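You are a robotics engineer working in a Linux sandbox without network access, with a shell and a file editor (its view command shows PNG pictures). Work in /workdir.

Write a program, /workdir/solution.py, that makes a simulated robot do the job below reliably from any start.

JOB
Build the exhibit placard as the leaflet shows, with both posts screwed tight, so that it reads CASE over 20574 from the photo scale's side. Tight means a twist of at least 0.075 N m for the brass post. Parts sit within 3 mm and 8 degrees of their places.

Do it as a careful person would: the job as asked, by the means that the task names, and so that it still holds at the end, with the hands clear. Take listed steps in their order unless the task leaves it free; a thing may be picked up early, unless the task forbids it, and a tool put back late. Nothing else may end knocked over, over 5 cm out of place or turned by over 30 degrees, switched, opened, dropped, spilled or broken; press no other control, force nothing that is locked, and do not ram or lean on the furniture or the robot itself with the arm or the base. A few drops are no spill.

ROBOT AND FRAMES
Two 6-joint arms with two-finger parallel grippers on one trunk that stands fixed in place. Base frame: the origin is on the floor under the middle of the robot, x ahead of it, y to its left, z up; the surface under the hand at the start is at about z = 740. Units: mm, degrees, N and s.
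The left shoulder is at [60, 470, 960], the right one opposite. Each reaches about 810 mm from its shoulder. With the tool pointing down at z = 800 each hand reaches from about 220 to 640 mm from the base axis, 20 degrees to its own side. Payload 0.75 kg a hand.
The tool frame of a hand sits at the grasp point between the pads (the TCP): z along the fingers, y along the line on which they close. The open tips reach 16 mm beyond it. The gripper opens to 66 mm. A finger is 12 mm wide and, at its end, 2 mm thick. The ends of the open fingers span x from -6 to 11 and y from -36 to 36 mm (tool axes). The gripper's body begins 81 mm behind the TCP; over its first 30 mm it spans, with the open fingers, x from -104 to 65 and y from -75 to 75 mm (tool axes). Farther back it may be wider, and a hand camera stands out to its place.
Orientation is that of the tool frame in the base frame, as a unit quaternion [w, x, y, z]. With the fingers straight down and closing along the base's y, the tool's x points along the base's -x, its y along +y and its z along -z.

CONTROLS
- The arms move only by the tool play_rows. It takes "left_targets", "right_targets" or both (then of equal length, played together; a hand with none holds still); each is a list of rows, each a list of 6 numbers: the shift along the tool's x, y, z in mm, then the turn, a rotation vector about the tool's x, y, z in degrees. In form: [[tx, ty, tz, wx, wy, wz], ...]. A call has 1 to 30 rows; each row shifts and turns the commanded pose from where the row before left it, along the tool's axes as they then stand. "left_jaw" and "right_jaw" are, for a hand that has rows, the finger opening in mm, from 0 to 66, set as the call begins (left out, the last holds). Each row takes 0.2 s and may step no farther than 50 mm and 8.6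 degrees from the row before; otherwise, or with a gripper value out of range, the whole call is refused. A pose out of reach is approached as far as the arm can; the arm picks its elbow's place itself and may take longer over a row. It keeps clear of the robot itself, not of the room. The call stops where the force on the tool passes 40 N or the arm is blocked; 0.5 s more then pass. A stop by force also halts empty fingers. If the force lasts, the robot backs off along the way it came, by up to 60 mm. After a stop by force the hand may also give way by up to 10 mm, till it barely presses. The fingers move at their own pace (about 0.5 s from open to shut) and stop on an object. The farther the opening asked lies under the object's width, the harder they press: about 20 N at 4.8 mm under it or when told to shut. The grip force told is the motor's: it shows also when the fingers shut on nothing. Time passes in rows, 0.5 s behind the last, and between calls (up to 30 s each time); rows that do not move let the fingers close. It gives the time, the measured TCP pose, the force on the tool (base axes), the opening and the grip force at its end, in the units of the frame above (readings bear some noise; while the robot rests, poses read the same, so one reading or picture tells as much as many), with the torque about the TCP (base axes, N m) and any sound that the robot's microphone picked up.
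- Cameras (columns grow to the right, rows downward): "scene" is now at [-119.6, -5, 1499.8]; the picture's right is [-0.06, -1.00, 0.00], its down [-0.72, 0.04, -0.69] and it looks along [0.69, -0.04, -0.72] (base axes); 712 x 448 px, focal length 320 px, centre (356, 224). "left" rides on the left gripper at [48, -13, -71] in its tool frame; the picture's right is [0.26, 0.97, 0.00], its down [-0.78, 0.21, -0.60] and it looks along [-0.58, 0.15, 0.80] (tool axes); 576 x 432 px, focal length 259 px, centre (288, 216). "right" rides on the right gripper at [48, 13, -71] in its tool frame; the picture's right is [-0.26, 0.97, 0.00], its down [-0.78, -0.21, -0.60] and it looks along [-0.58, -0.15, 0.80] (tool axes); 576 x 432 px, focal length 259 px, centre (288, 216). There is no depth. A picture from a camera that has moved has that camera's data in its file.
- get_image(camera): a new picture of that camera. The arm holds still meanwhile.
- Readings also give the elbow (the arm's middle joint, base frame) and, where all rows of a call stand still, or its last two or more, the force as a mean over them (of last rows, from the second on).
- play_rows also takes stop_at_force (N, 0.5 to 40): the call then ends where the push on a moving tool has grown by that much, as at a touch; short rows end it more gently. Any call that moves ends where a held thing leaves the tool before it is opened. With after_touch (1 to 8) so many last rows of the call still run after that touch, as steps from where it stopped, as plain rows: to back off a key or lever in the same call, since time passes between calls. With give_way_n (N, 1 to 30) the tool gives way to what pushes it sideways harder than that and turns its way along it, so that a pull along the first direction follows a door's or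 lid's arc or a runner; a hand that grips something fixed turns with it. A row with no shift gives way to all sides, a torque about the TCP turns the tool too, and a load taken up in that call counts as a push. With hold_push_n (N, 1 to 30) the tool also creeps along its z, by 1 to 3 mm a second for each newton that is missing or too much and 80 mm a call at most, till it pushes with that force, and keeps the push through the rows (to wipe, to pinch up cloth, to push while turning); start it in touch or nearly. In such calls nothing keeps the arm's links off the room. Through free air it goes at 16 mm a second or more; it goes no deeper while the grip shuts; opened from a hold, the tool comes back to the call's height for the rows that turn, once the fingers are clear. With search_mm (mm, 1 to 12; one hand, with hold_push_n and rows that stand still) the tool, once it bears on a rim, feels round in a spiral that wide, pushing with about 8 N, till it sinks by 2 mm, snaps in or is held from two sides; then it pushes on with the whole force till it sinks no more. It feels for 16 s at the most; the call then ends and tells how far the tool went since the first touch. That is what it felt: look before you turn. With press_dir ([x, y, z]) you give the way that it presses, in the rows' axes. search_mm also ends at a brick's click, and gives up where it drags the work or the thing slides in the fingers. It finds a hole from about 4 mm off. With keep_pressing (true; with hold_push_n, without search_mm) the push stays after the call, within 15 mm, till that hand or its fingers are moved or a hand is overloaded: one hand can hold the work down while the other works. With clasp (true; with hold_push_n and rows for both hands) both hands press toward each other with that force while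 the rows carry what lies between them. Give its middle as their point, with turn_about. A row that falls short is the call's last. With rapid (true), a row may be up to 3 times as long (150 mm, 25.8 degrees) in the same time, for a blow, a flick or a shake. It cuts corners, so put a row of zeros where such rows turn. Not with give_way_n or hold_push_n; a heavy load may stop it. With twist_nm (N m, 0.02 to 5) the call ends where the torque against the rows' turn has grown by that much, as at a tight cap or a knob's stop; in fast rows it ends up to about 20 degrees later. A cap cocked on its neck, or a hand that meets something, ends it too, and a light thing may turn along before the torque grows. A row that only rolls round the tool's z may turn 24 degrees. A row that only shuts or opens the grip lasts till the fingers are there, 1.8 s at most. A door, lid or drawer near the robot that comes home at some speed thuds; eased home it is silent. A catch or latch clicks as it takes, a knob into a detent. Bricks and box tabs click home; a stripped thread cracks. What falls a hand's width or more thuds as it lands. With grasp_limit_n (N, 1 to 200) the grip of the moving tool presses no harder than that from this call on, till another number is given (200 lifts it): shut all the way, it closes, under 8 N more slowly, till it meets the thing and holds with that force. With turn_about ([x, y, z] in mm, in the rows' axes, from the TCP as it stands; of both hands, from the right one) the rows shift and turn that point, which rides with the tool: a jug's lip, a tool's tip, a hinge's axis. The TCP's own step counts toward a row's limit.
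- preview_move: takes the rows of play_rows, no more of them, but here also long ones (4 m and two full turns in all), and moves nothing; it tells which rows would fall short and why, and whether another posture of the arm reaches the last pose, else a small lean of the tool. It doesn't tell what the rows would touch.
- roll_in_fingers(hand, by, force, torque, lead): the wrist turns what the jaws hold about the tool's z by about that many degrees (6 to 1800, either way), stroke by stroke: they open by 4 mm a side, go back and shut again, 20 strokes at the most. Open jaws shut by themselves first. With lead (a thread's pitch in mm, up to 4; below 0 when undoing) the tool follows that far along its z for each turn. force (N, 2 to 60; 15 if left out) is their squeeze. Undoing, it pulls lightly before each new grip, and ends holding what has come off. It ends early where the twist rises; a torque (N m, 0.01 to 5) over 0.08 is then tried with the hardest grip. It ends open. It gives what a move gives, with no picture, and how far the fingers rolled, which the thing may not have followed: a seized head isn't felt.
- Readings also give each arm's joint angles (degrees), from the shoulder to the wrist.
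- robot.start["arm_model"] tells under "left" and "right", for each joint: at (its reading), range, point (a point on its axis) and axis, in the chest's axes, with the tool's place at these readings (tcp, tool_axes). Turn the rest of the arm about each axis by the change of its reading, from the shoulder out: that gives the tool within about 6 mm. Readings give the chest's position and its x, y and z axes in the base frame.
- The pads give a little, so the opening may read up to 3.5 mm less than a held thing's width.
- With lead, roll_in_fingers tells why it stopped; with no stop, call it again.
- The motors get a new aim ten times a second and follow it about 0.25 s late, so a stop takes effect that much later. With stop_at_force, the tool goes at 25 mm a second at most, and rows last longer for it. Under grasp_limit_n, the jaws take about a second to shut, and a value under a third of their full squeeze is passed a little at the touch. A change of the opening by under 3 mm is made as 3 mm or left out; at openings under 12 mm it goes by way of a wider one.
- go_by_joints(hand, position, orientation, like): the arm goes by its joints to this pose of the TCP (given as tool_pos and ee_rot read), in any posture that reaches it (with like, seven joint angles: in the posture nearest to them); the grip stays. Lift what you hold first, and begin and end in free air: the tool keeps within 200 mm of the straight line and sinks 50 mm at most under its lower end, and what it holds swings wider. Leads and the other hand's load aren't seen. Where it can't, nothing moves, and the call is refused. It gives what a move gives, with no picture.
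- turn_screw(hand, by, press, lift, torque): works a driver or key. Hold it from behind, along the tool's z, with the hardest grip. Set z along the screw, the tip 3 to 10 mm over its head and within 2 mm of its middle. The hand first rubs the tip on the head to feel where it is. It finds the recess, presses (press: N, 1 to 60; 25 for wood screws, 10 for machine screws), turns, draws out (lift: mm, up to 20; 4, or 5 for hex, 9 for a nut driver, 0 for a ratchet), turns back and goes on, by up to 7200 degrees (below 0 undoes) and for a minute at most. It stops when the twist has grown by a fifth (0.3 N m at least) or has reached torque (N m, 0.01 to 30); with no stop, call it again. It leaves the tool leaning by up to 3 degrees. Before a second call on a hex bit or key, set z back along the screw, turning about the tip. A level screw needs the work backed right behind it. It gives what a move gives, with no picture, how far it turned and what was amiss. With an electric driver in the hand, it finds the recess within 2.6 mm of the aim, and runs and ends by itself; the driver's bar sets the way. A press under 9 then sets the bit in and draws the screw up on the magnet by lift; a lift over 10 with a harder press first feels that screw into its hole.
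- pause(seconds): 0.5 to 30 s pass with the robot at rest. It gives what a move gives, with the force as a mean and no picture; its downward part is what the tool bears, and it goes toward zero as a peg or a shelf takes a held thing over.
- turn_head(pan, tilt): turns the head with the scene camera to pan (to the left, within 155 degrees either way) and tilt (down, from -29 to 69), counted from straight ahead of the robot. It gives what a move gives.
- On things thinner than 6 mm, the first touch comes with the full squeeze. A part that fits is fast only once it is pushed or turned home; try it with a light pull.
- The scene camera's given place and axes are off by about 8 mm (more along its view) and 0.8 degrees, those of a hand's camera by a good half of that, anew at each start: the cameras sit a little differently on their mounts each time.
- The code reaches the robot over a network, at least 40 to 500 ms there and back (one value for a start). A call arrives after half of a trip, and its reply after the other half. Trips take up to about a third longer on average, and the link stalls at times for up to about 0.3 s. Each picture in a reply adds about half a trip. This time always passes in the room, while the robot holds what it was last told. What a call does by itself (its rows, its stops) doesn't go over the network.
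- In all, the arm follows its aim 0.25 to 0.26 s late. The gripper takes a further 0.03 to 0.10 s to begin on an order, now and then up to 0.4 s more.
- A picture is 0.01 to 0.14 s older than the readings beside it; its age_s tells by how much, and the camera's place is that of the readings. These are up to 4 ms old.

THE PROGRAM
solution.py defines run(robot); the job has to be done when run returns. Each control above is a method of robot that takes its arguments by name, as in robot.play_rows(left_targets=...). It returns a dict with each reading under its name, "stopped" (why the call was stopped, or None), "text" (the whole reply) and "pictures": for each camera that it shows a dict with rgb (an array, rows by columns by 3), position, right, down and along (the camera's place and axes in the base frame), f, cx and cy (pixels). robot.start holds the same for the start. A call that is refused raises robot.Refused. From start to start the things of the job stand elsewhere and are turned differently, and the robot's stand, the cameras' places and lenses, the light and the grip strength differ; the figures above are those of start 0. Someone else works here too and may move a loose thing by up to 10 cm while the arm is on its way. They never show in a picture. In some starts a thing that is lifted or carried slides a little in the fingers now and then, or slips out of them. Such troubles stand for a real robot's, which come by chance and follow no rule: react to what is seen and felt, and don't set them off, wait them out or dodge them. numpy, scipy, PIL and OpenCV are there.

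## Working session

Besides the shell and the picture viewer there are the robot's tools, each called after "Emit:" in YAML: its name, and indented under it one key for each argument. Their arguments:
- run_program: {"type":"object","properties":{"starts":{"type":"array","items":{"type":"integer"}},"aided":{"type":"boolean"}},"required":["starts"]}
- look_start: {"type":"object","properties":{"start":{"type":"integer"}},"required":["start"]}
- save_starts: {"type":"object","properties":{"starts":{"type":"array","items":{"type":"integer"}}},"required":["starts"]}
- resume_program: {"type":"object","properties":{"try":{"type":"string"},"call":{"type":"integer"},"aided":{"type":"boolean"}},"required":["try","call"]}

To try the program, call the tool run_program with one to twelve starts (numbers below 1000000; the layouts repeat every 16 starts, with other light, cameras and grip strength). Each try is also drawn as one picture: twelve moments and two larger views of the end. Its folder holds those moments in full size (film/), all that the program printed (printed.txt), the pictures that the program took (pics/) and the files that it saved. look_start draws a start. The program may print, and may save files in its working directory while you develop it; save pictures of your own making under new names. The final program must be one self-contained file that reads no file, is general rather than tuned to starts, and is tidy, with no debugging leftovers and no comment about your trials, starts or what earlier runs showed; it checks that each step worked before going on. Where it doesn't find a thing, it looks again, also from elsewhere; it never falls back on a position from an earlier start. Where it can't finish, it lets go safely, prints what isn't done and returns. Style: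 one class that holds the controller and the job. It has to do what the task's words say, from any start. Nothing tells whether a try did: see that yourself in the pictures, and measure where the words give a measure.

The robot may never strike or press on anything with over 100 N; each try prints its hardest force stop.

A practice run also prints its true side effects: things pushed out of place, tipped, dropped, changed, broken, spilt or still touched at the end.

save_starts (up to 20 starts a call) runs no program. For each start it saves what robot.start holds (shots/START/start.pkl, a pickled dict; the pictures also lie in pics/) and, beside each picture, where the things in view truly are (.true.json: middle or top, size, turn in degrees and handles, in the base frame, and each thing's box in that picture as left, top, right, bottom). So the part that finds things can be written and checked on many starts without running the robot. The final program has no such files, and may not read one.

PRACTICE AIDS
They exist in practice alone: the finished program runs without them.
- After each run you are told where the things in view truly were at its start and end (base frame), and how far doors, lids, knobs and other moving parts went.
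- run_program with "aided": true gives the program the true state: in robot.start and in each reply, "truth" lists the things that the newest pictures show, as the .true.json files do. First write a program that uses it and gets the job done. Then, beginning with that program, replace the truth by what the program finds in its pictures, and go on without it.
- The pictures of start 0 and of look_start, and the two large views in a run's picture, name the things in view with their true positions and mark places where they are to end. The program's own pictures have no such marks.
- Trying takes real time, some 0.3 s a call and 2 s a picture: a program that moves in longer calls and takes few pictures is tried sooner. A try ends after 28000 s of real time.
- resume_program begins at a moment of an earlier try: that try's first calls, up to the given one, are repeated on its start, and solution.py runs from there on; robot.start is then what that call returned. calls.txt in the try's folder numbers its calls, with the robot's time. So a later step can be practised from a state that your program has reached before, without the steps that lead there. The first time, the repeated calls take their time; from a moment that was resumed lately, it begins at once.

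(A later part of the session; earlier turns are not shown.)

```bash
cd /workdir && wc -l src/* dev/*.py && cat src/a_head.py
```

```text
   285 src/a_head.py
   181 src/b_parts.py
   174 src/c_pictures.py
   366 src/d_state.py
    80 src/e_motion.py
   121 src/f_travel.py
    96 src/f_u_survey.py
   117 src/g_plan.py
   144 src/h_handle.py
   325 src/j_steps.py
     7 dev/a3.py
    55 dev/base1.py
    32 dev/base2.py
     8 dev/build.py
     9 dev/calls.py
    17 dev/cmdq.py
    29 dev/col.py
    16 dev/crop.py
    82 dev/devlib.py
    31 dev/disc.py
    24 dev/disc2.py
    24 dev/e1.py
    36 dev/e10.py
     8 dev/e11.py
    33 dev/e12.py
    31 dev/e2.py
    19 dev/e3.py
    29 dev/e4.py
    36 dev/e5.py
    22 dev/e6.py
    51 dev/e7.py
    44 dev/e8.py
    67 dev/e9.py
    24 dev/fing0.py
    51 dev/fing1.py
    18 dev/gl.py
    15 dev/kin1.py
    54 dev/kin2.py
    45 dev/kin3.py
    14 dev/lay.py
    23 dev/lf.py
     1 dev/none.py
    49 dev/offplan.py
    12 dev/prof.py
    20 dev/rect.py
    27 dev/rectfit.py
    40 dev/sagfit.py
    14 dev/sagfit2.py
    16 dev/sheet.py
    16 dev/show.py
  2006 dev/sol.py
     7 dev/sub.py
    18 dev/t1.py
    11 dev/t2.py
    18 dev/t3.py
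    40 dev/util.py
   101 dev/vis0.py
    75 dev/xlib.py
  5314 total
"""Builds the exhibit placard with two arms, in the order of the leaflet.

Lengths are in mm and angles in degrees. A pose is a 4x4 matrix, and most helpers also take
stacks of poses. A part's frame sits in the middle of its foot, with x along it, z up and its
front toward -y.
"""
import itertools
from types import SimpleNamespace as Record

import cv2
import numpy as np
from scipy.spatial.transform import Rotation

X, Y, Z = np.eye(3)
RAD = np.pi / 180


# ---------------------------------------------------------------- poses and boxes

def pose(rotation=np.eye(3), place=(0, 0, 0)):
    rotation, place = np.asarray(rotation, float), np.asarray(place, float)
    T = np.zeros(np.broadcast_shapes(rotation.shape[:-2], place.shape[:-1]) + (4, 4))
    T[..., :3, :3], T[..., :3, 3], T[..., 3, 3] = rotation, place, 1
    return T


def shift(x=0, y=0, z=0):
    return pose(place=np.stack(np.broadcast_arrays(x, y, z), -1))


def turn(axis, angle):
    angle = np.asarray(angle, float)[..., None, None] * RAD
    cross = np.cross(np.eye(3), axis)
    return pose(np.eye(3) + np.sin(angle) * cross + (1 - np.cos(angle)) * cross @ cross)


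def inv(T):
    back = np.swapaxes(T[..., :3, :3], -1, -2)
    return pose(back, -(back @ T[..., :3, 3:])[..., 0])


def apply(T, points):
    """Points (k, 3), or one point, seen from the frame in which T is given."""
    points = np.asarray(points, float)
    if points.ndim == 1:
        return T[..., :3, :3] @ points + T[..., :3, 3]
    return points @ np.swapaxes(T[..., :3, :3], -1, -2) + T[..., None, :3, 3]


def twist(v):
    """The pose for a shift and a rotation vector."""
    v = np.asarray(v, float)
    return pose(Rotation.from_rotvec(v[..., 3:] * RAD).as_matrix(), v[..., :3])


def untwist(T):
    return np.concatenate([T[..., :3, 3], Rotation.from_matrix(T[..., :3, :3]).as_rotvec() / RAD], -1)


def adjoint(T):
    """Carries a small twist from the frame T into the frame in which T is given."""
    R = T[:3, :3]
    return np.block([[R, RAD * np.cross(np.eye(3), T[:3, 3]) @ R], [np.zeros((3, 3)), R]])


def between(A, B, shares):
    """Poses on the straight way from A to B."""
    return A @ twist(np.multiply.outer(shares, untwist(inv(A) @ B)))


def norm(v):
    return np.sqrt(np.sum(np.square(v), -1))


def unit(v):
    return v / (norm(v)[..., None] + 1e-9)


def heading(T):
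    return np.arctan2(T[1, 0], T[0, 0]) / RAD


def tilt(T):
    """The angle between a pose's z and the vertical."""
    return np.arccos(np.clip(T[..., 2, 2], -1, 1)) / RAD


def grid(*values):
    """All combinations of the values, as one array for each argument."""
    return [g.ravel() for g in np.meshgrid(*values, indexing="ij")]


def boxes(*spans):
    """Frames and half sizes of boxes, each given as x0, x1, y0, y1, z0, z1."""
    spans = np.array(spans, float).reshape(-1, 3, 2)
    return pose(place=spans.mean(2)), abs(spans[..., 1] - spans[..., 0]) / 2


def moved(T, solid):
    return T @ solid[0], solid[1]


def joined(solids):
    solids = list(solids) + [boxes()]
    return np.concatenate([s[0] for s in solids]), np.concatenate([s[1] for s in solids])


def clearance(frames, halves, solid, enough=40.):
    """The least gap, up to `enough`, between each set of moving boxes (n, k) and the solid."""
    least = np.full(len(frames), enough)
    for frame, half in zip(*solid):
        centres = (frames[..., :3, 3] - frame[:3, 3]) @ frame[:3, :3]
        n, k = np.nonzero(norm(np.maximum(abs(centres) - half, 0)) - norm(halves) < least[:, None])
        if not len(n):
            continue
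        t, own = centres[n, k], halves[k]
        R = frame[:3, :3].T @ frames[n, k, :3, :3]
        size = abs(R)
        gap = np.maximum((abs(t) - half - np.einsum("nij,nj->ni", size, own)).max(1),
                         (abs(np.einsum("ni,nij->nj", t, R)) - own - half @ size).max(1))
        a, b = [1, 2, 0], [2, 0, 1]
        across = (abs(t[:, b, None] * R[:, a] - t[:, a, None] * R[:, b])
                  - half[a, None] * size[:, b] - half[b, None] * size[:, a]
                  - own[:, None, a] * size[:, :, b] - own[:, None, b] * size[:, :, a])
        across = np.where(size < .99, across / np.sqrt(np.maximum(1 - R * R, .01)), -1e3)
        np.minimum.at(least, n, np.maximum(gap, across.max((1, 2))))
    return least


def hidden(eye, points, solid, margin=0.):
    """Which points have one of the solid's boxes between them and the eye."""
    back = inv(solid[0])
    start = apply(back, eye)[:, None]
    way = apply(back, points) - start
    way = np.where(abs(way) < 1e-6, 1e-6, way)
    reach = (solid[1] + margin)[:, None] * np.sign(way)
    enters, leaves = ((-reach - start) / way).max(2), ((reach - start) / way).min(2)
    return ((enters < leaves) & (enters > 0) & (enters < 1)).any(0)


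# ---------------------------------------------------------------- the arms

HANDS = ("left", "right")
SIDE = {"left": 1, "right": -1}
OTHER = {"left": "right", "right": "left"}
DOWN = turn(Y, 180)
UPPER_ARM, FOREARM, WRIST = np.hypot(59.55, 300), 300, 199.74
ELBOW_KINK = np.arctan2(59.55, 300) / RAD
LINKS = ((Z, np.eye(4)), (Y, shift(59.55, 0, 300) @ turn(Y, -90)), (Y, shift(FOREARM)),
         (X, np.eye(4)), (Y, np.eye(4)), (X, shift(WRIST) @ turn(Y, 90)))
JOINT_RANGE = np.array([[-110, -60, 29, -130, 14, -166], [110, 67.5, 150, 130, 120, 166]])
TRIM_LIMIT = np.array([.5, .9, .8, 1, 1, 1])
OPEN = 66
PAD = np.array([3., 0, 6])
FINGER_CORNERS = np.array([[8.47, .42, 18.06], [-1.26, .05, 16.31], [15.93, 19.55, -22], [-20.85, 5.47, -37]])
FINGER_KNUCKLE = np.array([[25, 3, -36], [31, 5, -46], [25, 24, -37], [30, 27, -46], [19, 3, -28]])
FOREARM_BOX = boxes((-20, 330, -35, 35, -35, 35))


def link_frames(q):
    """The frames that the six joints turn, then the tool's, all from the shoulder."""
    T, frames = np.eye(4), []
    for (axis, link), angle in zip(LINKS, np.moveaxis(np.asarray(q, float), -1, 0)):
        frames.append(T @ turn(axis, angle))
        T = frames[-1] @ link
    return frames + [T]


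def forward(q):
    return link_frames(q)[-1]


def joint_slopes(q):
    """The twist of the tool, in its own frame, for a degree of each joint."""
    frames = link_frames(q)
    return np.array([adjoint(inv(frames[-1]) @ frame)[:, 3:] @ axis for frame, (axis, _) in zip(frames, LINKS)]).T


def inverse(T):
    """Joint angles for a tool pose given from the shoulder; a pose too far gets a straight arm."""
    wrist = T[..., :3, 3] - WRIST * T[..., :3, 2]
    far = np.clip(norm(wrist), 60, UPPER_ARM + FOREARM - 1e-6)
    swing = np.arctan2(wrist[..., 1], wrist[..., 0]) / RAD
    bend = np.arccos((far ** 2 - UPPER_ARM ** 2 - FOREARM ** 2) / (2 * UPPER_ARM * FOREARM)) / RAD
    lift = (np.arctan2(norm(wrist[..., :2]), wrist[..., 2])
            - np.arccos((UPPER_ARM ** 2 + far ** 2 - FOREARM ** 2) / (2 * UPPER_ARM * far))) / RAD
    rest = inv(turn(Z, swing) @ turn(Y, lift + bend - 90)) @ T @ turn(Y, -90)
    return np.stack([swing, lift - ELBOW_KINK, bend + ELBOW_KINK,
                     np.arctan2(rest[..., 1, 0], -rest[..., 2, 0]) / RAD,
                     np.arccos(np.clip(rest[..., 0, 0], -1, 1)) / RAD,
                     np.arctan2(rest[..., 0, 1], rest[..., 0, 2]) / RAD], -1)


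def joint_room(q):
    """How far the joints are from the nearest end of their working range."""
    return np.minimum(q - JOINT_RANGE[0], JOINT_RANGE[1] - q).min(-1)


def joint_give(q):
    """How far each joint sags under the arm's weight, and how far a command must lead it before it moves."""
    frames = link_frames(q)
    weights = apply(frames[6], -120 * Z), frames[4][:3, 3], frames[2][:3, 3]
    levers = np.array([np.cross(weights - frame[:3, 3], -Z) @ frame[:3, :3] @ axis / 100
                       for frame, (axis, _) in zip(frames, LINKS)])
    load = (levers * [[0, 0, 0], [.5, .25, .4], [.6, .4, 0], [1, 0, 0], [1, 0, 0], [0, 0, 0]]).sum(1)
    return ([0, .1, 0, 0, .1, 0] + load * [0, .25, .17, .65, .3, 0],
            [.22, .12, .34, .1, .1, .22] + abs(load) * [0, .14, .02, 0, 0, 0])


def gripper_boxes(hand, gap):
    """Boxes round the fingers, the palm and the camera in the tool's frame, for each opening."""
    steps = ((-3, 10, 5, 8, 17), (-6, 13, 10, -2, 8), (-10, 16, 15, -12, -2), (-15, 21, 22, -26, -12),
             (-24, 31, 29, -75, -26))
    fingers = [(x0, x1, 0, s * thick, z0, z1) for x0, x1, thick, z0, z1 in steps for s in (-1, 1)]
    palm = [(-16, 35, -76, 76, -101, -75), (28, 68, -SIDE[hand], -25 * SIDE[hand], -93, -68),
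            (-50, 50, -60, 60, -125, -81), (-80, -50, -46, 46, -145, -87), (-109, -80, -30, 30, -145, -93),
            (-42, 42, -42, 42, -235, -125)]
    spread = np.multiply.outer(gap, [-.5, .5] * len(steps) + [0] * len(palm))
    return moved(shift(y=spread), boxes(*fingers, *palm))


# ---------------------------------------------------------------- edge models

# Each edge has a tint: a mix of log colours that is larger inside it than outside. A grey edge may
# show by either of two mixes, as the thing can be in light or in shade.
BLUE, DARK, GOLD, WHITE, GREY = range(5)
MIXES = np.array([[-.8, 0, .8], [-.3, -.3, -.3], [0, 1, -1], [0, 0, .8]], np.float32)
TINTS = MIXES[[[BLUE, BLUE], [DARK, DARK], [GOLD, GOLD], [WHITE, WHITE], [WHITE, BLUE]]]


def edge_points(points, along, tint, face=(0, 0, 0), next_face=(0, 0, 0), radius=0.):
    """Rows of point, direction, the two faces' normals, tint and rounding.

    An edge shows where just one of its faces is turned to the eye; one without faces always shows.
    """
    columns = [np.broadcast_to(c, points.shape) for c in (points, along, face, next_face)]
    return np.c_[np.hstack(columns), np.full(len(points), tint), np.full(len(points), radius)]


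def straight(a, b, tint, step, face=(0, 0, 0), next_face=(0, 0, 0), radius=0.):
    a, b = np.array(a, float), np.array(b, float)
    count = max(2, int(norm(b - a) / step))
    shares = (np.arange(count)[:, None] + 1) / (count + 1)
    return edge_points(a + shares * (b - a), unit(b - a), tint, face, next_face, radius)


def outline(span, tint, step, radius=0.):
    """The edges of a box with rounded corners, as seen against what lies behind it."""
    (frame,), (half,) = boxes(span)
    half, rows = half - radius, []
    for i, j in ((0, 1), (1, 2), (2, 0)):
        for u, v in itertools.product((-1, 1), repeat=2):
            face, next_face = u * np.eye(3)[i], v * np.eye(3)[j]
            middle, reach = frame[:3, 3] + (face + next_face) * half, np.cross(face, next_face) * half
            rows.append(straight(middle - reach, middle + reach, tint, step, face, next_face, radius))
    return np.vstack(rows)


def patch(middle, u, v, tint, step):
    """The edges of a flat rectangle with half sides u and v, which faces along u x v."""
    corners = [np.array(middle, float) + s * u + t * v for s, t in ((-1, -1), (1, -1), (1, 1), (-1, 1))]
    return np.vstack([straight(corners[i - 1], corners[i], tint, step, unit(np.cross(u, v))) for i in range(4)])


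def ring(middle, radius, tint, count, face=Z, rim=False):
    """The edge of a flat disc, or with `rim` that of a rod's end."""
    angles = np.arange(count) * 2 * np.pi / count
    out = np.c_[np.cos(angles), np.sin(angles), np.zeros(count)]
    return edge_points(np.array(middle) + radius * out, np.cross(face, out), tint, face, out * rim)


def rod(z0, z1, radius, tint, step):
    return np.vstack([straight(a * Z, b * Z, tint, step, radius=radius) for a, b in ((z0, z1), (z1, z0))])


def finger_edges(gap):
    rows = []
    for side in (-1, 1):
        tip, heel, outer, inner = (FINGER_CORNERS + Y * gap / 2) * [1, side, 1]
        for a, b in ((tip + .6 * (outer - tip), tip), (.8 * tip + .2 * heel, .25 * tip + .75 * heel),
                     (heel, heel + .9 * (inner - heel))):
            rows.append(straight(*(a, b)[::side], DARK, 1.))
    return np.vstack(rows)
```

```bash
cd /workdir && cat src/b_parts.py src/c_pictures.py
```

```text
# ---------------------------------------------------------------- the parts

TABLE = 740.
PLATE = 24.
ROW = 20.
PITCH = 48.
HOLE = 138.
FRAME = -29.
SLOT = 12.
STUB = 10.
SHOULDER = 50.
POST = 132.
THREAD = 4.
SOCKET = 22.
STORED = 30.
PAIR = 30.
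TILES = ("number", "letter")
BARS = ("rail", "title", "scale")
SPREAD = 20
RELEASE = 12
RELAY = 3
AWKWARD = 7
HOVER = 16
TIGHT = .075
SCALE_ROLL = 28
NUDGED = np.array([7, 7, .1, .1, .1, 4])

TEXT = {"number": "20574", "letter": "CASE"}

# The table, the wall behind it and the robot's trunk. The other kits lie at the table's two ends; they
# and the area between them are given with y counted from the middle of this kit's place.
ROOM = boxes((150, 1200, -1200, 1200, 0, TABLE), (850, 1200, -1200, 1200, TABLE, 2000),
             (-200, 140, -560, 560, 0, 910), (-200, 40, -100, 100, 910, 1600))
KITS = boxes((150, 1200, 720, 1300, TABLE, TABLE + 80), (320, 475, 615, 720, TABLE, TABLE + 25),
             (660, 1200, 670, 1300, TABLE, TABLE + 270), (150, 1200, -1300, -620, TABLE, TABLE + 50),
             (300, 480, -620, -505, TABLE, TABLE + 50), (480, 1200, -1300, -505, TABLE, TABLE + 160))
WORK_AREA = np.array([[215, -540], [790, 610]])


def base_edges():
    rows = [outline((-160, 160, -55, 55, 2.5, PLATE), BLUE, 5)]
    rows += [patch((PITCH * i, ROW, PLATE), 20.6 * X, 6.6 * Y, DARK, 3) for i in range(-2, 3)]
    for s in (-1, 1):
        rows += [ring((s * HOLE, ROW, PLATE), 3.2, DARK, 10), ring((s * HOLE, -35, PLATE + .5), 3.7, GOLD, 10)]
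        long = outline((-100, 100, FRAME + 13 * s, FRAME + 15.8 * s, PLATE, PLATE + 4), GOLD, 5)
        short = outline((101.6 * s, 104.4 * s, FRAME - 11, FRAME + 11, PLATE, PLATE + 4), GOLD, 3)
        rows += [long[abs(long[:, 3]) > .5], short[abs(short[:, 4]) > .5]]
    return np.vstack(rows)


def rail_edges():
    return np.vstack([outline((-152, 152, -12, 12, 0, 18), BLUE, 4)]
                     + [patch((PITCH * (i - 1.5), 0, 18), 20.6 * X, 6.6 * Y, DARK, 3) for i in range(4)]
                     + [ring((s * HOLE, 0, 18), 6.8, DARK, 16) for s in (-1, 1)])


def title_edges():
    """The bar's outline, its sockets, and its two labels, which don't count in a grazing view."""
    labels = np.vstack([patch((0, 11.2 * s, 18), -126 * s * X, 14.5 * Z, WHITE, 5) for s in (-1, 1)])
    labels[:, 8] = -.25
    sockets = [ring((s * HOLE, 0, 0), 6.5, DARK, 24, -Z) for s in (-1, 1)]
    return np.vstack([outline((-152, 152, -11, 11, 0, 36), BLUE, 3), labels] + sockets)


def scale_edges():
    squares = np.vstack([patch((x, 5 if i % 2 == 0 else -5, 16), 5 * X, 5 * Y, DARK, 3)
                         for i, x in enumerate(range(-95, 100, 10))])
    rim = outline((-100, 100, -12, 12, 0, 16), GREY, 3)
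    return np.vstack([rim, squares[(abs(squares[:, 4]) > .5) & (abs(squares[:, 0]) < 99)]])


def block_edges():
    slots = [patch((x, y, 16), 21 * X, 7 * Y, DARK, 6) for x in (-58, 0, 58) for y in (-62, 0, 62)]
    return np.vstack(slots + [outline((-90, 90, -80, 80, 0, 16), GOLD, 5)])


def post_edges(foot):
    """The edges of a post that shows from the height `foot` up."""
    shoulder = ring(SHOULDER * Z, 7.9, DARK, 24, rim=True)
    shoulder = edge_points(shoulder[:, :3], -shoulder[:, 3:6], DARK, shoulder[:, 9:12])
    return np.vstack([rod(SHOULDER + 8, POST - 5, 5.6, GOLD, 3), rod(foot, SHOULDER, 7.7, GOLD, 2.5), shoulder,
                      ring(POST * Z, 3.6, GOLD, 14, rim=True), ring(foot * Z, 7.8, GOLD, 40, -Z, rim=True)])


def grips(width, along, height, spins, leans, cost=0., back=0., rest=np.eye(4)):
    """Tool poses, in a part's frame, with the pads on it as it lies in a rest. A negative lean puts the camera low."""
    x, spin, lean = grid(along, spins, leans)
    poses = inv(rest) @ shift(x, 0, height) @ turn(Z, spin) @ turn(Y, lean) @ DOWN @ shift(*-PAD - back * Z)
    return poses, np.full(len(x), width), cost + abs(x) / 25 + np.maximum(lean, 0) / 60


def lying(span, axis, angles):
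    """The poses in which a box lies on the table when it is turned about an axis."""
    (frame,), (half,) = boxes(span)
    turns = turn(axis, angles)
    return shift(z=abs(turns[:, 2, :3]) @ half) @ turns @ inv(frame)


def shape(edges, solid, colour, families=(), spins=(0, 180), rests=(np.eye(4),), passes=(), depth_doubt=.002,
          nearness=(190, 250)):
    """What is known of a kind of part.

    `colour` is the least of each mix that it has over the table, and the share of it that has them.
    `spins` are the turns that leave it the same, `rests` the ways it may lie, the usual one first, and
    `passes` the rolls at which one hand may pass it to the other. `depth_doubt` tells how well one
    picture ranges it, and `nearness` how far off to look at it.
    """
    return Record(edges=edges, solid=solid, colour=np.array(colour[:4]), fill=colour[4], spins=turn(Z, spins),
                  grips=[np.concatenate(column) for column in zip(*families)], rests=np.array(rests),
                  passes=turn(X, passes), depth_doubt=depth_doubt, nearness=nearness)


def bar_shape(edges, length, width, height, colour, pad):
    span = (-length / 2, length / 2, -width / 2, width / 2, 0, height)
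    rests = lying(span, X, [0, 90, 180, 270])
    families = [grips(width, (-22, 0, 22), pad, (0, 180), range(-35, 36, 7)),
                grips(width, (-36, 36), pad, (0, 180), range(-49, 50, 7), cost=1.5)]
    families += [grips(across, (-30, 0, 30), max(up - 11, 15), (0, 180), (-28, -14, 0, 14, 28), cost=2, rest=rest)
                 for rest, (across, up) in zip(rests[1:], ((height, width), (width, height), (height, width)))]
    return shape(edges, boxes(span), colour, families, rests=rests, passes=(45, 135, 225, 315))


def tile_shape(tint, colour):
    span = (-20, 20, -6, 6, 0, 50)
    standing, flat = lying(span, Y, [0, 90, 180, 270]), lying(span, X, [90, 270])
    families = [grips(12, [0], 38, (0, 180), range(-50, 51, 10)),
                grips(12, (-9, 0, 9), 43, (0, 180), range(-60, 61, 10), cost=1),
                grips(40, [0], 38, (90, 270), range(-60, 61, 15), cost=1.5, back=7)]
    families += [grips(12, [0], pad, (0, 180), range(-50, 51, 25), cost=2, rest=rest)
                 for rest, pad in zip(standing[1:], (28, 38, 28))]
    families += [grips(40, [0], 6, (90, 270), (-20, 0, 20), cost=2, back=8, rest=rest) for rest in flat]
    return shape(outline(span, tint, 2, 1.5), boxes(span), colour, families, [0], [*standing, *flat],
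                 depth_doubt=.008, nearness=(130, 170))


def post_shape(foot):
    spins = range(0, 360, 15)
    families = [grips(16, [0], 45, spins, (-30, -40, -50)), grips(11, [0], POST - 14, spins, (-50, -60), cost=1),
                grips(16, [0], 38, spins, (-52, -62, -80, -100), cost=2, back=7)]
    solid = boxes((-6, 6, -6, 6, foot - STUB, POST), (-8, 8, -8, 8, foot, SHOULDER))
    rests = [shift(z=6), shift(z=8) @ turn(Y, 91) @ shift(z=-SHOULDER)]
    return shape(post_edges(foot), solid, BRASS, families, spins, rests, (0, 0, 30, 60), .025, (150, 200))


def leaflet_shape():
    lean = turn(X, -28)
    edges = patch(apply(lean, 149 * Z), 210 * X, apply(lean, 149 * Z), WHITE, 12)
    edges = np.vstack([edges, straight(-210 * X, 210 * X, BLUE, 6, -Y)])
    return shape(edges, moved(lean, boxes((-210, 210, 0, 8, 0, 298))), PAPER)


def pair_shape(post):
    """Two stored posts side by side."""
    sides = [shift(x) for x in (-PAIR, PAIR)]
    edges = np.vstack([np.c_[apply(side, post.edges[:, :3]), post.edges[:, 3:]] for side in sides])
    solid = joined(moved(side, (post.solid[0][:1], post.solid[1][:1])) for side in sides)
    return shape(edges, solid, BRASS, rests=post.rests[:1])


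NAVY, LABELLED = (.4, -.15, -9, -9, .7), (.2, -9, -9, -9, .7)
PAPER, CHEQUERED = (.14, -9, -9, .12, .7), (.14, -9, -9, .12, .5)
YELLOW, BRASS, WOOD = (-9, -9, .42, -9, .75), (-9, -9, .2, -9, .6), (-9, -9, .07, .08, .6)
SHAPES = {
    "base": shape(base_edges(), boxes((-160, 160, -55, 55, 0, PLATE)), NAVY, nearness=(200, 280)),
    "leaflet": leaflet_shape(),
    "rail": bar_shape(rail_edges(), 304, 24, 18, NAVY, 15),
    "title": bar_shape(title_edges(), 304, 22, 36, LABELLED, 25),
    "scale": bar_shape(scale_edges(), 200, 24, 16, CHEQUERED, 19.5),
    "block": shape(block_edges(), boxes((-90, 90, -80, 80, 0, 16)), WOOD),
    "post": post_shape(STORED),
    "letter": tile_shape(GOLD, YELLOW),
    "number": tile_shape(GREY, PAPER),
}
COUNTS = {"letter": 4, "number": 5, "post": 2}
SCENERY = ("leaflet", "block")
BARE_POST, POST_PAIR = post_shape(STUB), pair_shape(SHAPES["post"])

# The turns that leave a tile's outline the same; and where its two glyphs are: middle, right, up and height.
FLIPS = shift(z=25) @ np.array([np.eye(4), turn(Z, 180), turn(Y, 180), turn(X, 180)]) @ shift(z=-25)
MARKS = (((0, -6, 30.5), X, Z, 29), ((0, 0, 50), X, Y, 8.6))

# ---------------------------------------------------------------- pictures

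def pixels(view, points):
    """Where points given in the camera's frame lie in its picture."""
    return points[..., :2] / np.maximum(points[..., 2:], 1e-3) * view.f + view.centre


def sample(image, uv):
    flat = uv.reshape(len(uv), -1, 2).astype(np.float32)
    values = cv2.remap(image, flat[..., 0], flat[..., 1], cv2.INTER_LINEAR, borderMode=cv2.BORDER_REPLICATE)
    return values.reshape(uv.shape[:-1] + image.shape[2:])


def look_up(image, uv):
    """The nearest pixels' values; places beyond the picture read as its border."""
    rows, columns = image.shape[:2]
    return image[np.clip(uv[..., 1] + .5, 0, rows - 1).astype(int), np.clip(uv[..., 0] + .5, 0, columns - 1).astype(int)]


def project(view, T, edges):
    """Edges of a part posed at T from the camera: points, pixels, outward normals, and which show."""
    sight = unit(inv(T)[..., None, :3, 3] - edges[:, :3])
    first = ((sight * edges[:, 6:9]).sum(-1) > .03) | ~edges[:, 6:9].any(1)
    second = (sight * edges[:, 9:12]).sum(-1) > .03
    out = unit(np.cross(edges[:, 3:6], sight)) * np.where(first, 1., -1.)[..., None]
    points = apply(T, edges[:, :3] + edges[:, 13:] * out)
    normals = unit((out @ np.swapaxes(T[..., :3, :3], -1, -2))[..., :2])
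    uv = pixels(view, points)
    return points, uv, normals, (first != second) & (points[..., 2] > 15) & look_up(view.free, uv)


def edge_slopes(view, T, points, normals):
    """How far each edge point moves along its normal for a small twist of the part."""
    push = np.c_[normals, -(normals * points[:, :2]).sum(1) / points[:, 2]] * view.f / points[:, 2:]
    return np.c_[push @ T[:3, :3], RAD * np.cross(points - T[:3, 3], push) @ T[:3, :3]]


def find_edges(view, uv, normals, tints, reach):
    """The offset of the best edge along each normal, and how far it can be trusted."""
    steps = np.arange(-reach - 2.5, reach + 2.6, .5)
    along = np.c_[-normals[:, 1], normals[:, 0]]
    places = (uv[:, None, None] + steps[:, None, None] * normals[:, None, None]
              + np.array([-1., 0, 1])[:, None] * along[:, None, None])
    colours = sample(view.image, places).mean(2)
    level = np.einsum("nsc,nmc->nsm", np.log(colours + 10), TINTS[tints])
    drops = (level[:, 2:-6] - level[:, 6:-2]).max(2)
    drop = drops[:, 1:-1]
    peak = (drop >= drops[:, :-2]) & (drop > drops[:, 2:])
    merit = peak * np.minimum(drop, .25 + .15 * drop) * np.exp(-.5 * (steps[5:-5] / reach) ** 2)
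    each, best = np.arange(len(uv)), merit.argmax(1)
    around = colours[each[:, None], best[:, None] + np.arange(11)]
    profile = np.einsum("nsc,nc->ns", around, around[:, 2] - around[:, 8])
    slope = profile[:, :-4] - profile[:, 4:]
    top = slope[:, 1:-1].argmax(1) + 1
    a, b, c = (slope[each, top + k] for k in (-1, 0, 1))
    offset = steps[best + top + 2] + np.clip(.25 * (a - c) / np.minimum(a - 2 * b + c, -1e-6), -.5, .5)
    strength = merit[each, best]
    return offset, (strength > .05) * np.minimum(strength / .2, 1)


def edge_maps(view, tint, spread):
    """For eight directions, how near each pixel is to an edge of that tint that faces that way."""
    if (tint, spread) not in view.maps:
        level = np.log(cv2.GaussianBlur(view.image, (0, 0), view.blur) + 10) @ TINTS[tint].T
        gx, gy = (-cv2.Sobel(level, cv2.CV_32F, *order) / 8 for order in ((1, 0), (0, 1)))
        size = np.hypot(gx, gy) + 1e-6
        strength = np.clip((size - .015) / .05, 0, 1) * view.free[..., None]
        disc = cv2.getStructuringElement(cv2.MORPH_ELLIPSE, (spread | 1, spread | 1))
        layers = []
        for angle in np.arange(8) * np.pi / 4:
            facing = np.clip(((gx * np.cos(angle) + gy * np.sin(angle)) / size - .75) / .15, 0, 1)
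            layer = (255 * strength * facing).astype(np.uint8)
            layer = cv2.dilate(np.maximum(layer[..., 0], layer[..., 1]), disc)
            layers.append(cv2.GaussianBlur(layer, (0, 0), spread / 2.5))
        view.maps[tint, spread] = np.array(layers)
    return view.maps[tint, spread]


def edge_support(view, T, edges, spread):
    """For each pose, the share of the part's edges that the picture bears out."""
    _, uv, normals, shown = project(view, T, edges)
    rows, columns = view.free.shape
    u, v = np.clip(uv[..., 0] + .5, 0, columns - 1).astype(int), np.clip(uv[..., 1] + .5, 0, rows - 1).astype(int)
    way = np.round(np.arctan2(normals[..., 1], normals[..., 0]) * 4 / np.pi).astype(int) % 8
    support = np.zeros(u.shape)
    for tint in np.unique(edges[:, 12]).astype(int):
        k = edges[:, 12] == tint
        support[:, k] = edge_maps(view, tint, spread)[way[:, k], v[:, k], u[:, k]] / 255
    count = shown.sum(1)
    return (support * shown).sum(1) / (.7 * count + .3 * count.max() + 1)


def some_edges(edges, rng, count=140):
    """A sample of edge points in which a part's short sides count as well as its long ones."""
    way = abs(edges[:, 3:6]).argmax(1)
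    return edges[np.argsort(rng.exponential(size=len(edges)) * np.bincount(way)[way])[:count]]


def search(view, T, edges, cover, rng, count=1500):
    """The likeliest twists of a part from T, best first, within the given covariance."""
    edges = some_edges(edges, rng)
    root = np.linalg.cholesky(cover + 1e-6 * np.eye(6))
    guesses, scatter = rng.normal(size=(count, 6)) * 1.25, .45
    for spread in (9, 6, 6, 3, 3):
        merit = edge_support(view, T @ twist(guesses @ root.T), edges, spread) - .006 * norm(guesses) ** 2
        best = guesses[np.argsort(-merit)[:20]]
        guesses = np.vstack([best, np.repeat(best, 20, 0) + rng.normal(size=(400, 6)) * scatter
                             * rng.uniform(.2, 1, (400, 1))])
        scatter *= .6
    return best @ root.T


def fit_edges(view, T, edges, cover, start, reaches):
    """Draws a part's edges onto the picture's, starting at a twist from the expected pose T."""
    prior, change = np.linalg.inv(cover + 1e-6 * np.eye(6)), np.array(start, float)
    for reach in reaches:
        now = T @ twist(change)
        points, uv, normals, shown = project(view, now, edges)
        if shown.sum() < 10:
            return None
        offset, trust = find_edges(view, uv[shown], normals[shown], edges[shown, 12].astype(int), reach)
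        slopes = edge_slopes(view, now, points[shown], normals[shown])
        slopes[:, :3] = slopes[:, :3] @ twist(change)[:3, :3].T
        wanted = offset + slopes @ change
        for share in (.7, .45, .3, .25):
            miss = wanted - slopes @ change
            weights = trust / (1 + (miss / (share * max(reach, 3))) ** 2) ** 2 / (.4 + shown.sum() / 250)
            weight = slopes.T @ (slopes * weights[:, None])
            pull = slopes.T @ (weights * wanted)
            change = np.linalg.solve(weight + prior, pull)
    agrees = (trust > 0) & (abs(wanted - slopes @ change) < 1.2)
    return Record(change=change, weight=weight, pull=pull, share=agrees.mean(), count=agrees.sum(),
                  surprise=change @ prior @ change, uv=uv[shown], agrees=agrees)


def coloured(view, colour, table):
    """Which pixels have at least the given tints, counted from the table's colour."""
    smooth = cv2.GaussianBlur(view.image, (0, 0), view.blur)
    return (np.log((smooth + 10) / (table + 10)) @ MIXES.T > colour).all(-1)


def shadow(view, solid):
    """The pixels that boxes, given in the camera's frame, cover."""
    covered = np.zeros(view.free.shape, np.uint8)
    for frame, half in zip(*solid):
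        corners = apply(frame, np.stack(grid(*[(-1, 1)] * 3), -1) * (half + 2))
        if corners[:, 2].max() > 20:
            corners[:, 2] = np.maximum(corners[:, 2], 20)
            cv2.fillConvexPoly(covered, cv2.convexHull(pixels(view, corners).round().astype(np.int32)), 1)
    return covered > 0


def glyph_image(glyph):
    """A glyph as dark strokes, 24 pixels high."""
    canvas = np.zeros((200, 200), np.uint8)
    cv2.putText(canvas, glyph, (40, 150), cv2.FONT_HERSHEY_SIMPLEX, 4, 255, 14)
    x, y, width, height = cv2.boundingRect(canvas)
    width_wanted = 16 if glyph.isdigit() else 24 if glyph in "CA" else 20
    ink = cv2.resize(canvas[y:y + height, x:x + width], (width_wanted, 24), interpolation=cv2.INTER_AREA)
    return -cv2.GaussianBlur(np.pad(ink, [[1], [13 - width_wanted // 2]]).astype(np.float32), (0, 0), .8)


def finger_mask(view, mount, gap):
    """Which pixels of a hand camera's picture look past its own fingers."""
    free = np.ones(view.free.shape, np.uint8)
    for side in (-1, 1):
        corners = np.vstack([FINGER_CORNERS, FINGER_KNUCKLE])
        uv = pixels(view, apply(inv(mount), (corners + Y * gap / 2) * [1, side, 1]))
        far = [uv[1] + (uv[3] - uv[1]) * 4, uv[0] + (uv[2] - uv[0]) * 8]
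        for hull in (uv[:4], uv[3:]):
            cv2.fillConvexPoly(free, cv2.convexHull(np.vstack([hull, far]).clip(-9000, 9000).astype(np.int32)), 0)
    return cv2.erode(free, np.ones((7, 7), np.uint8)) > 0
```

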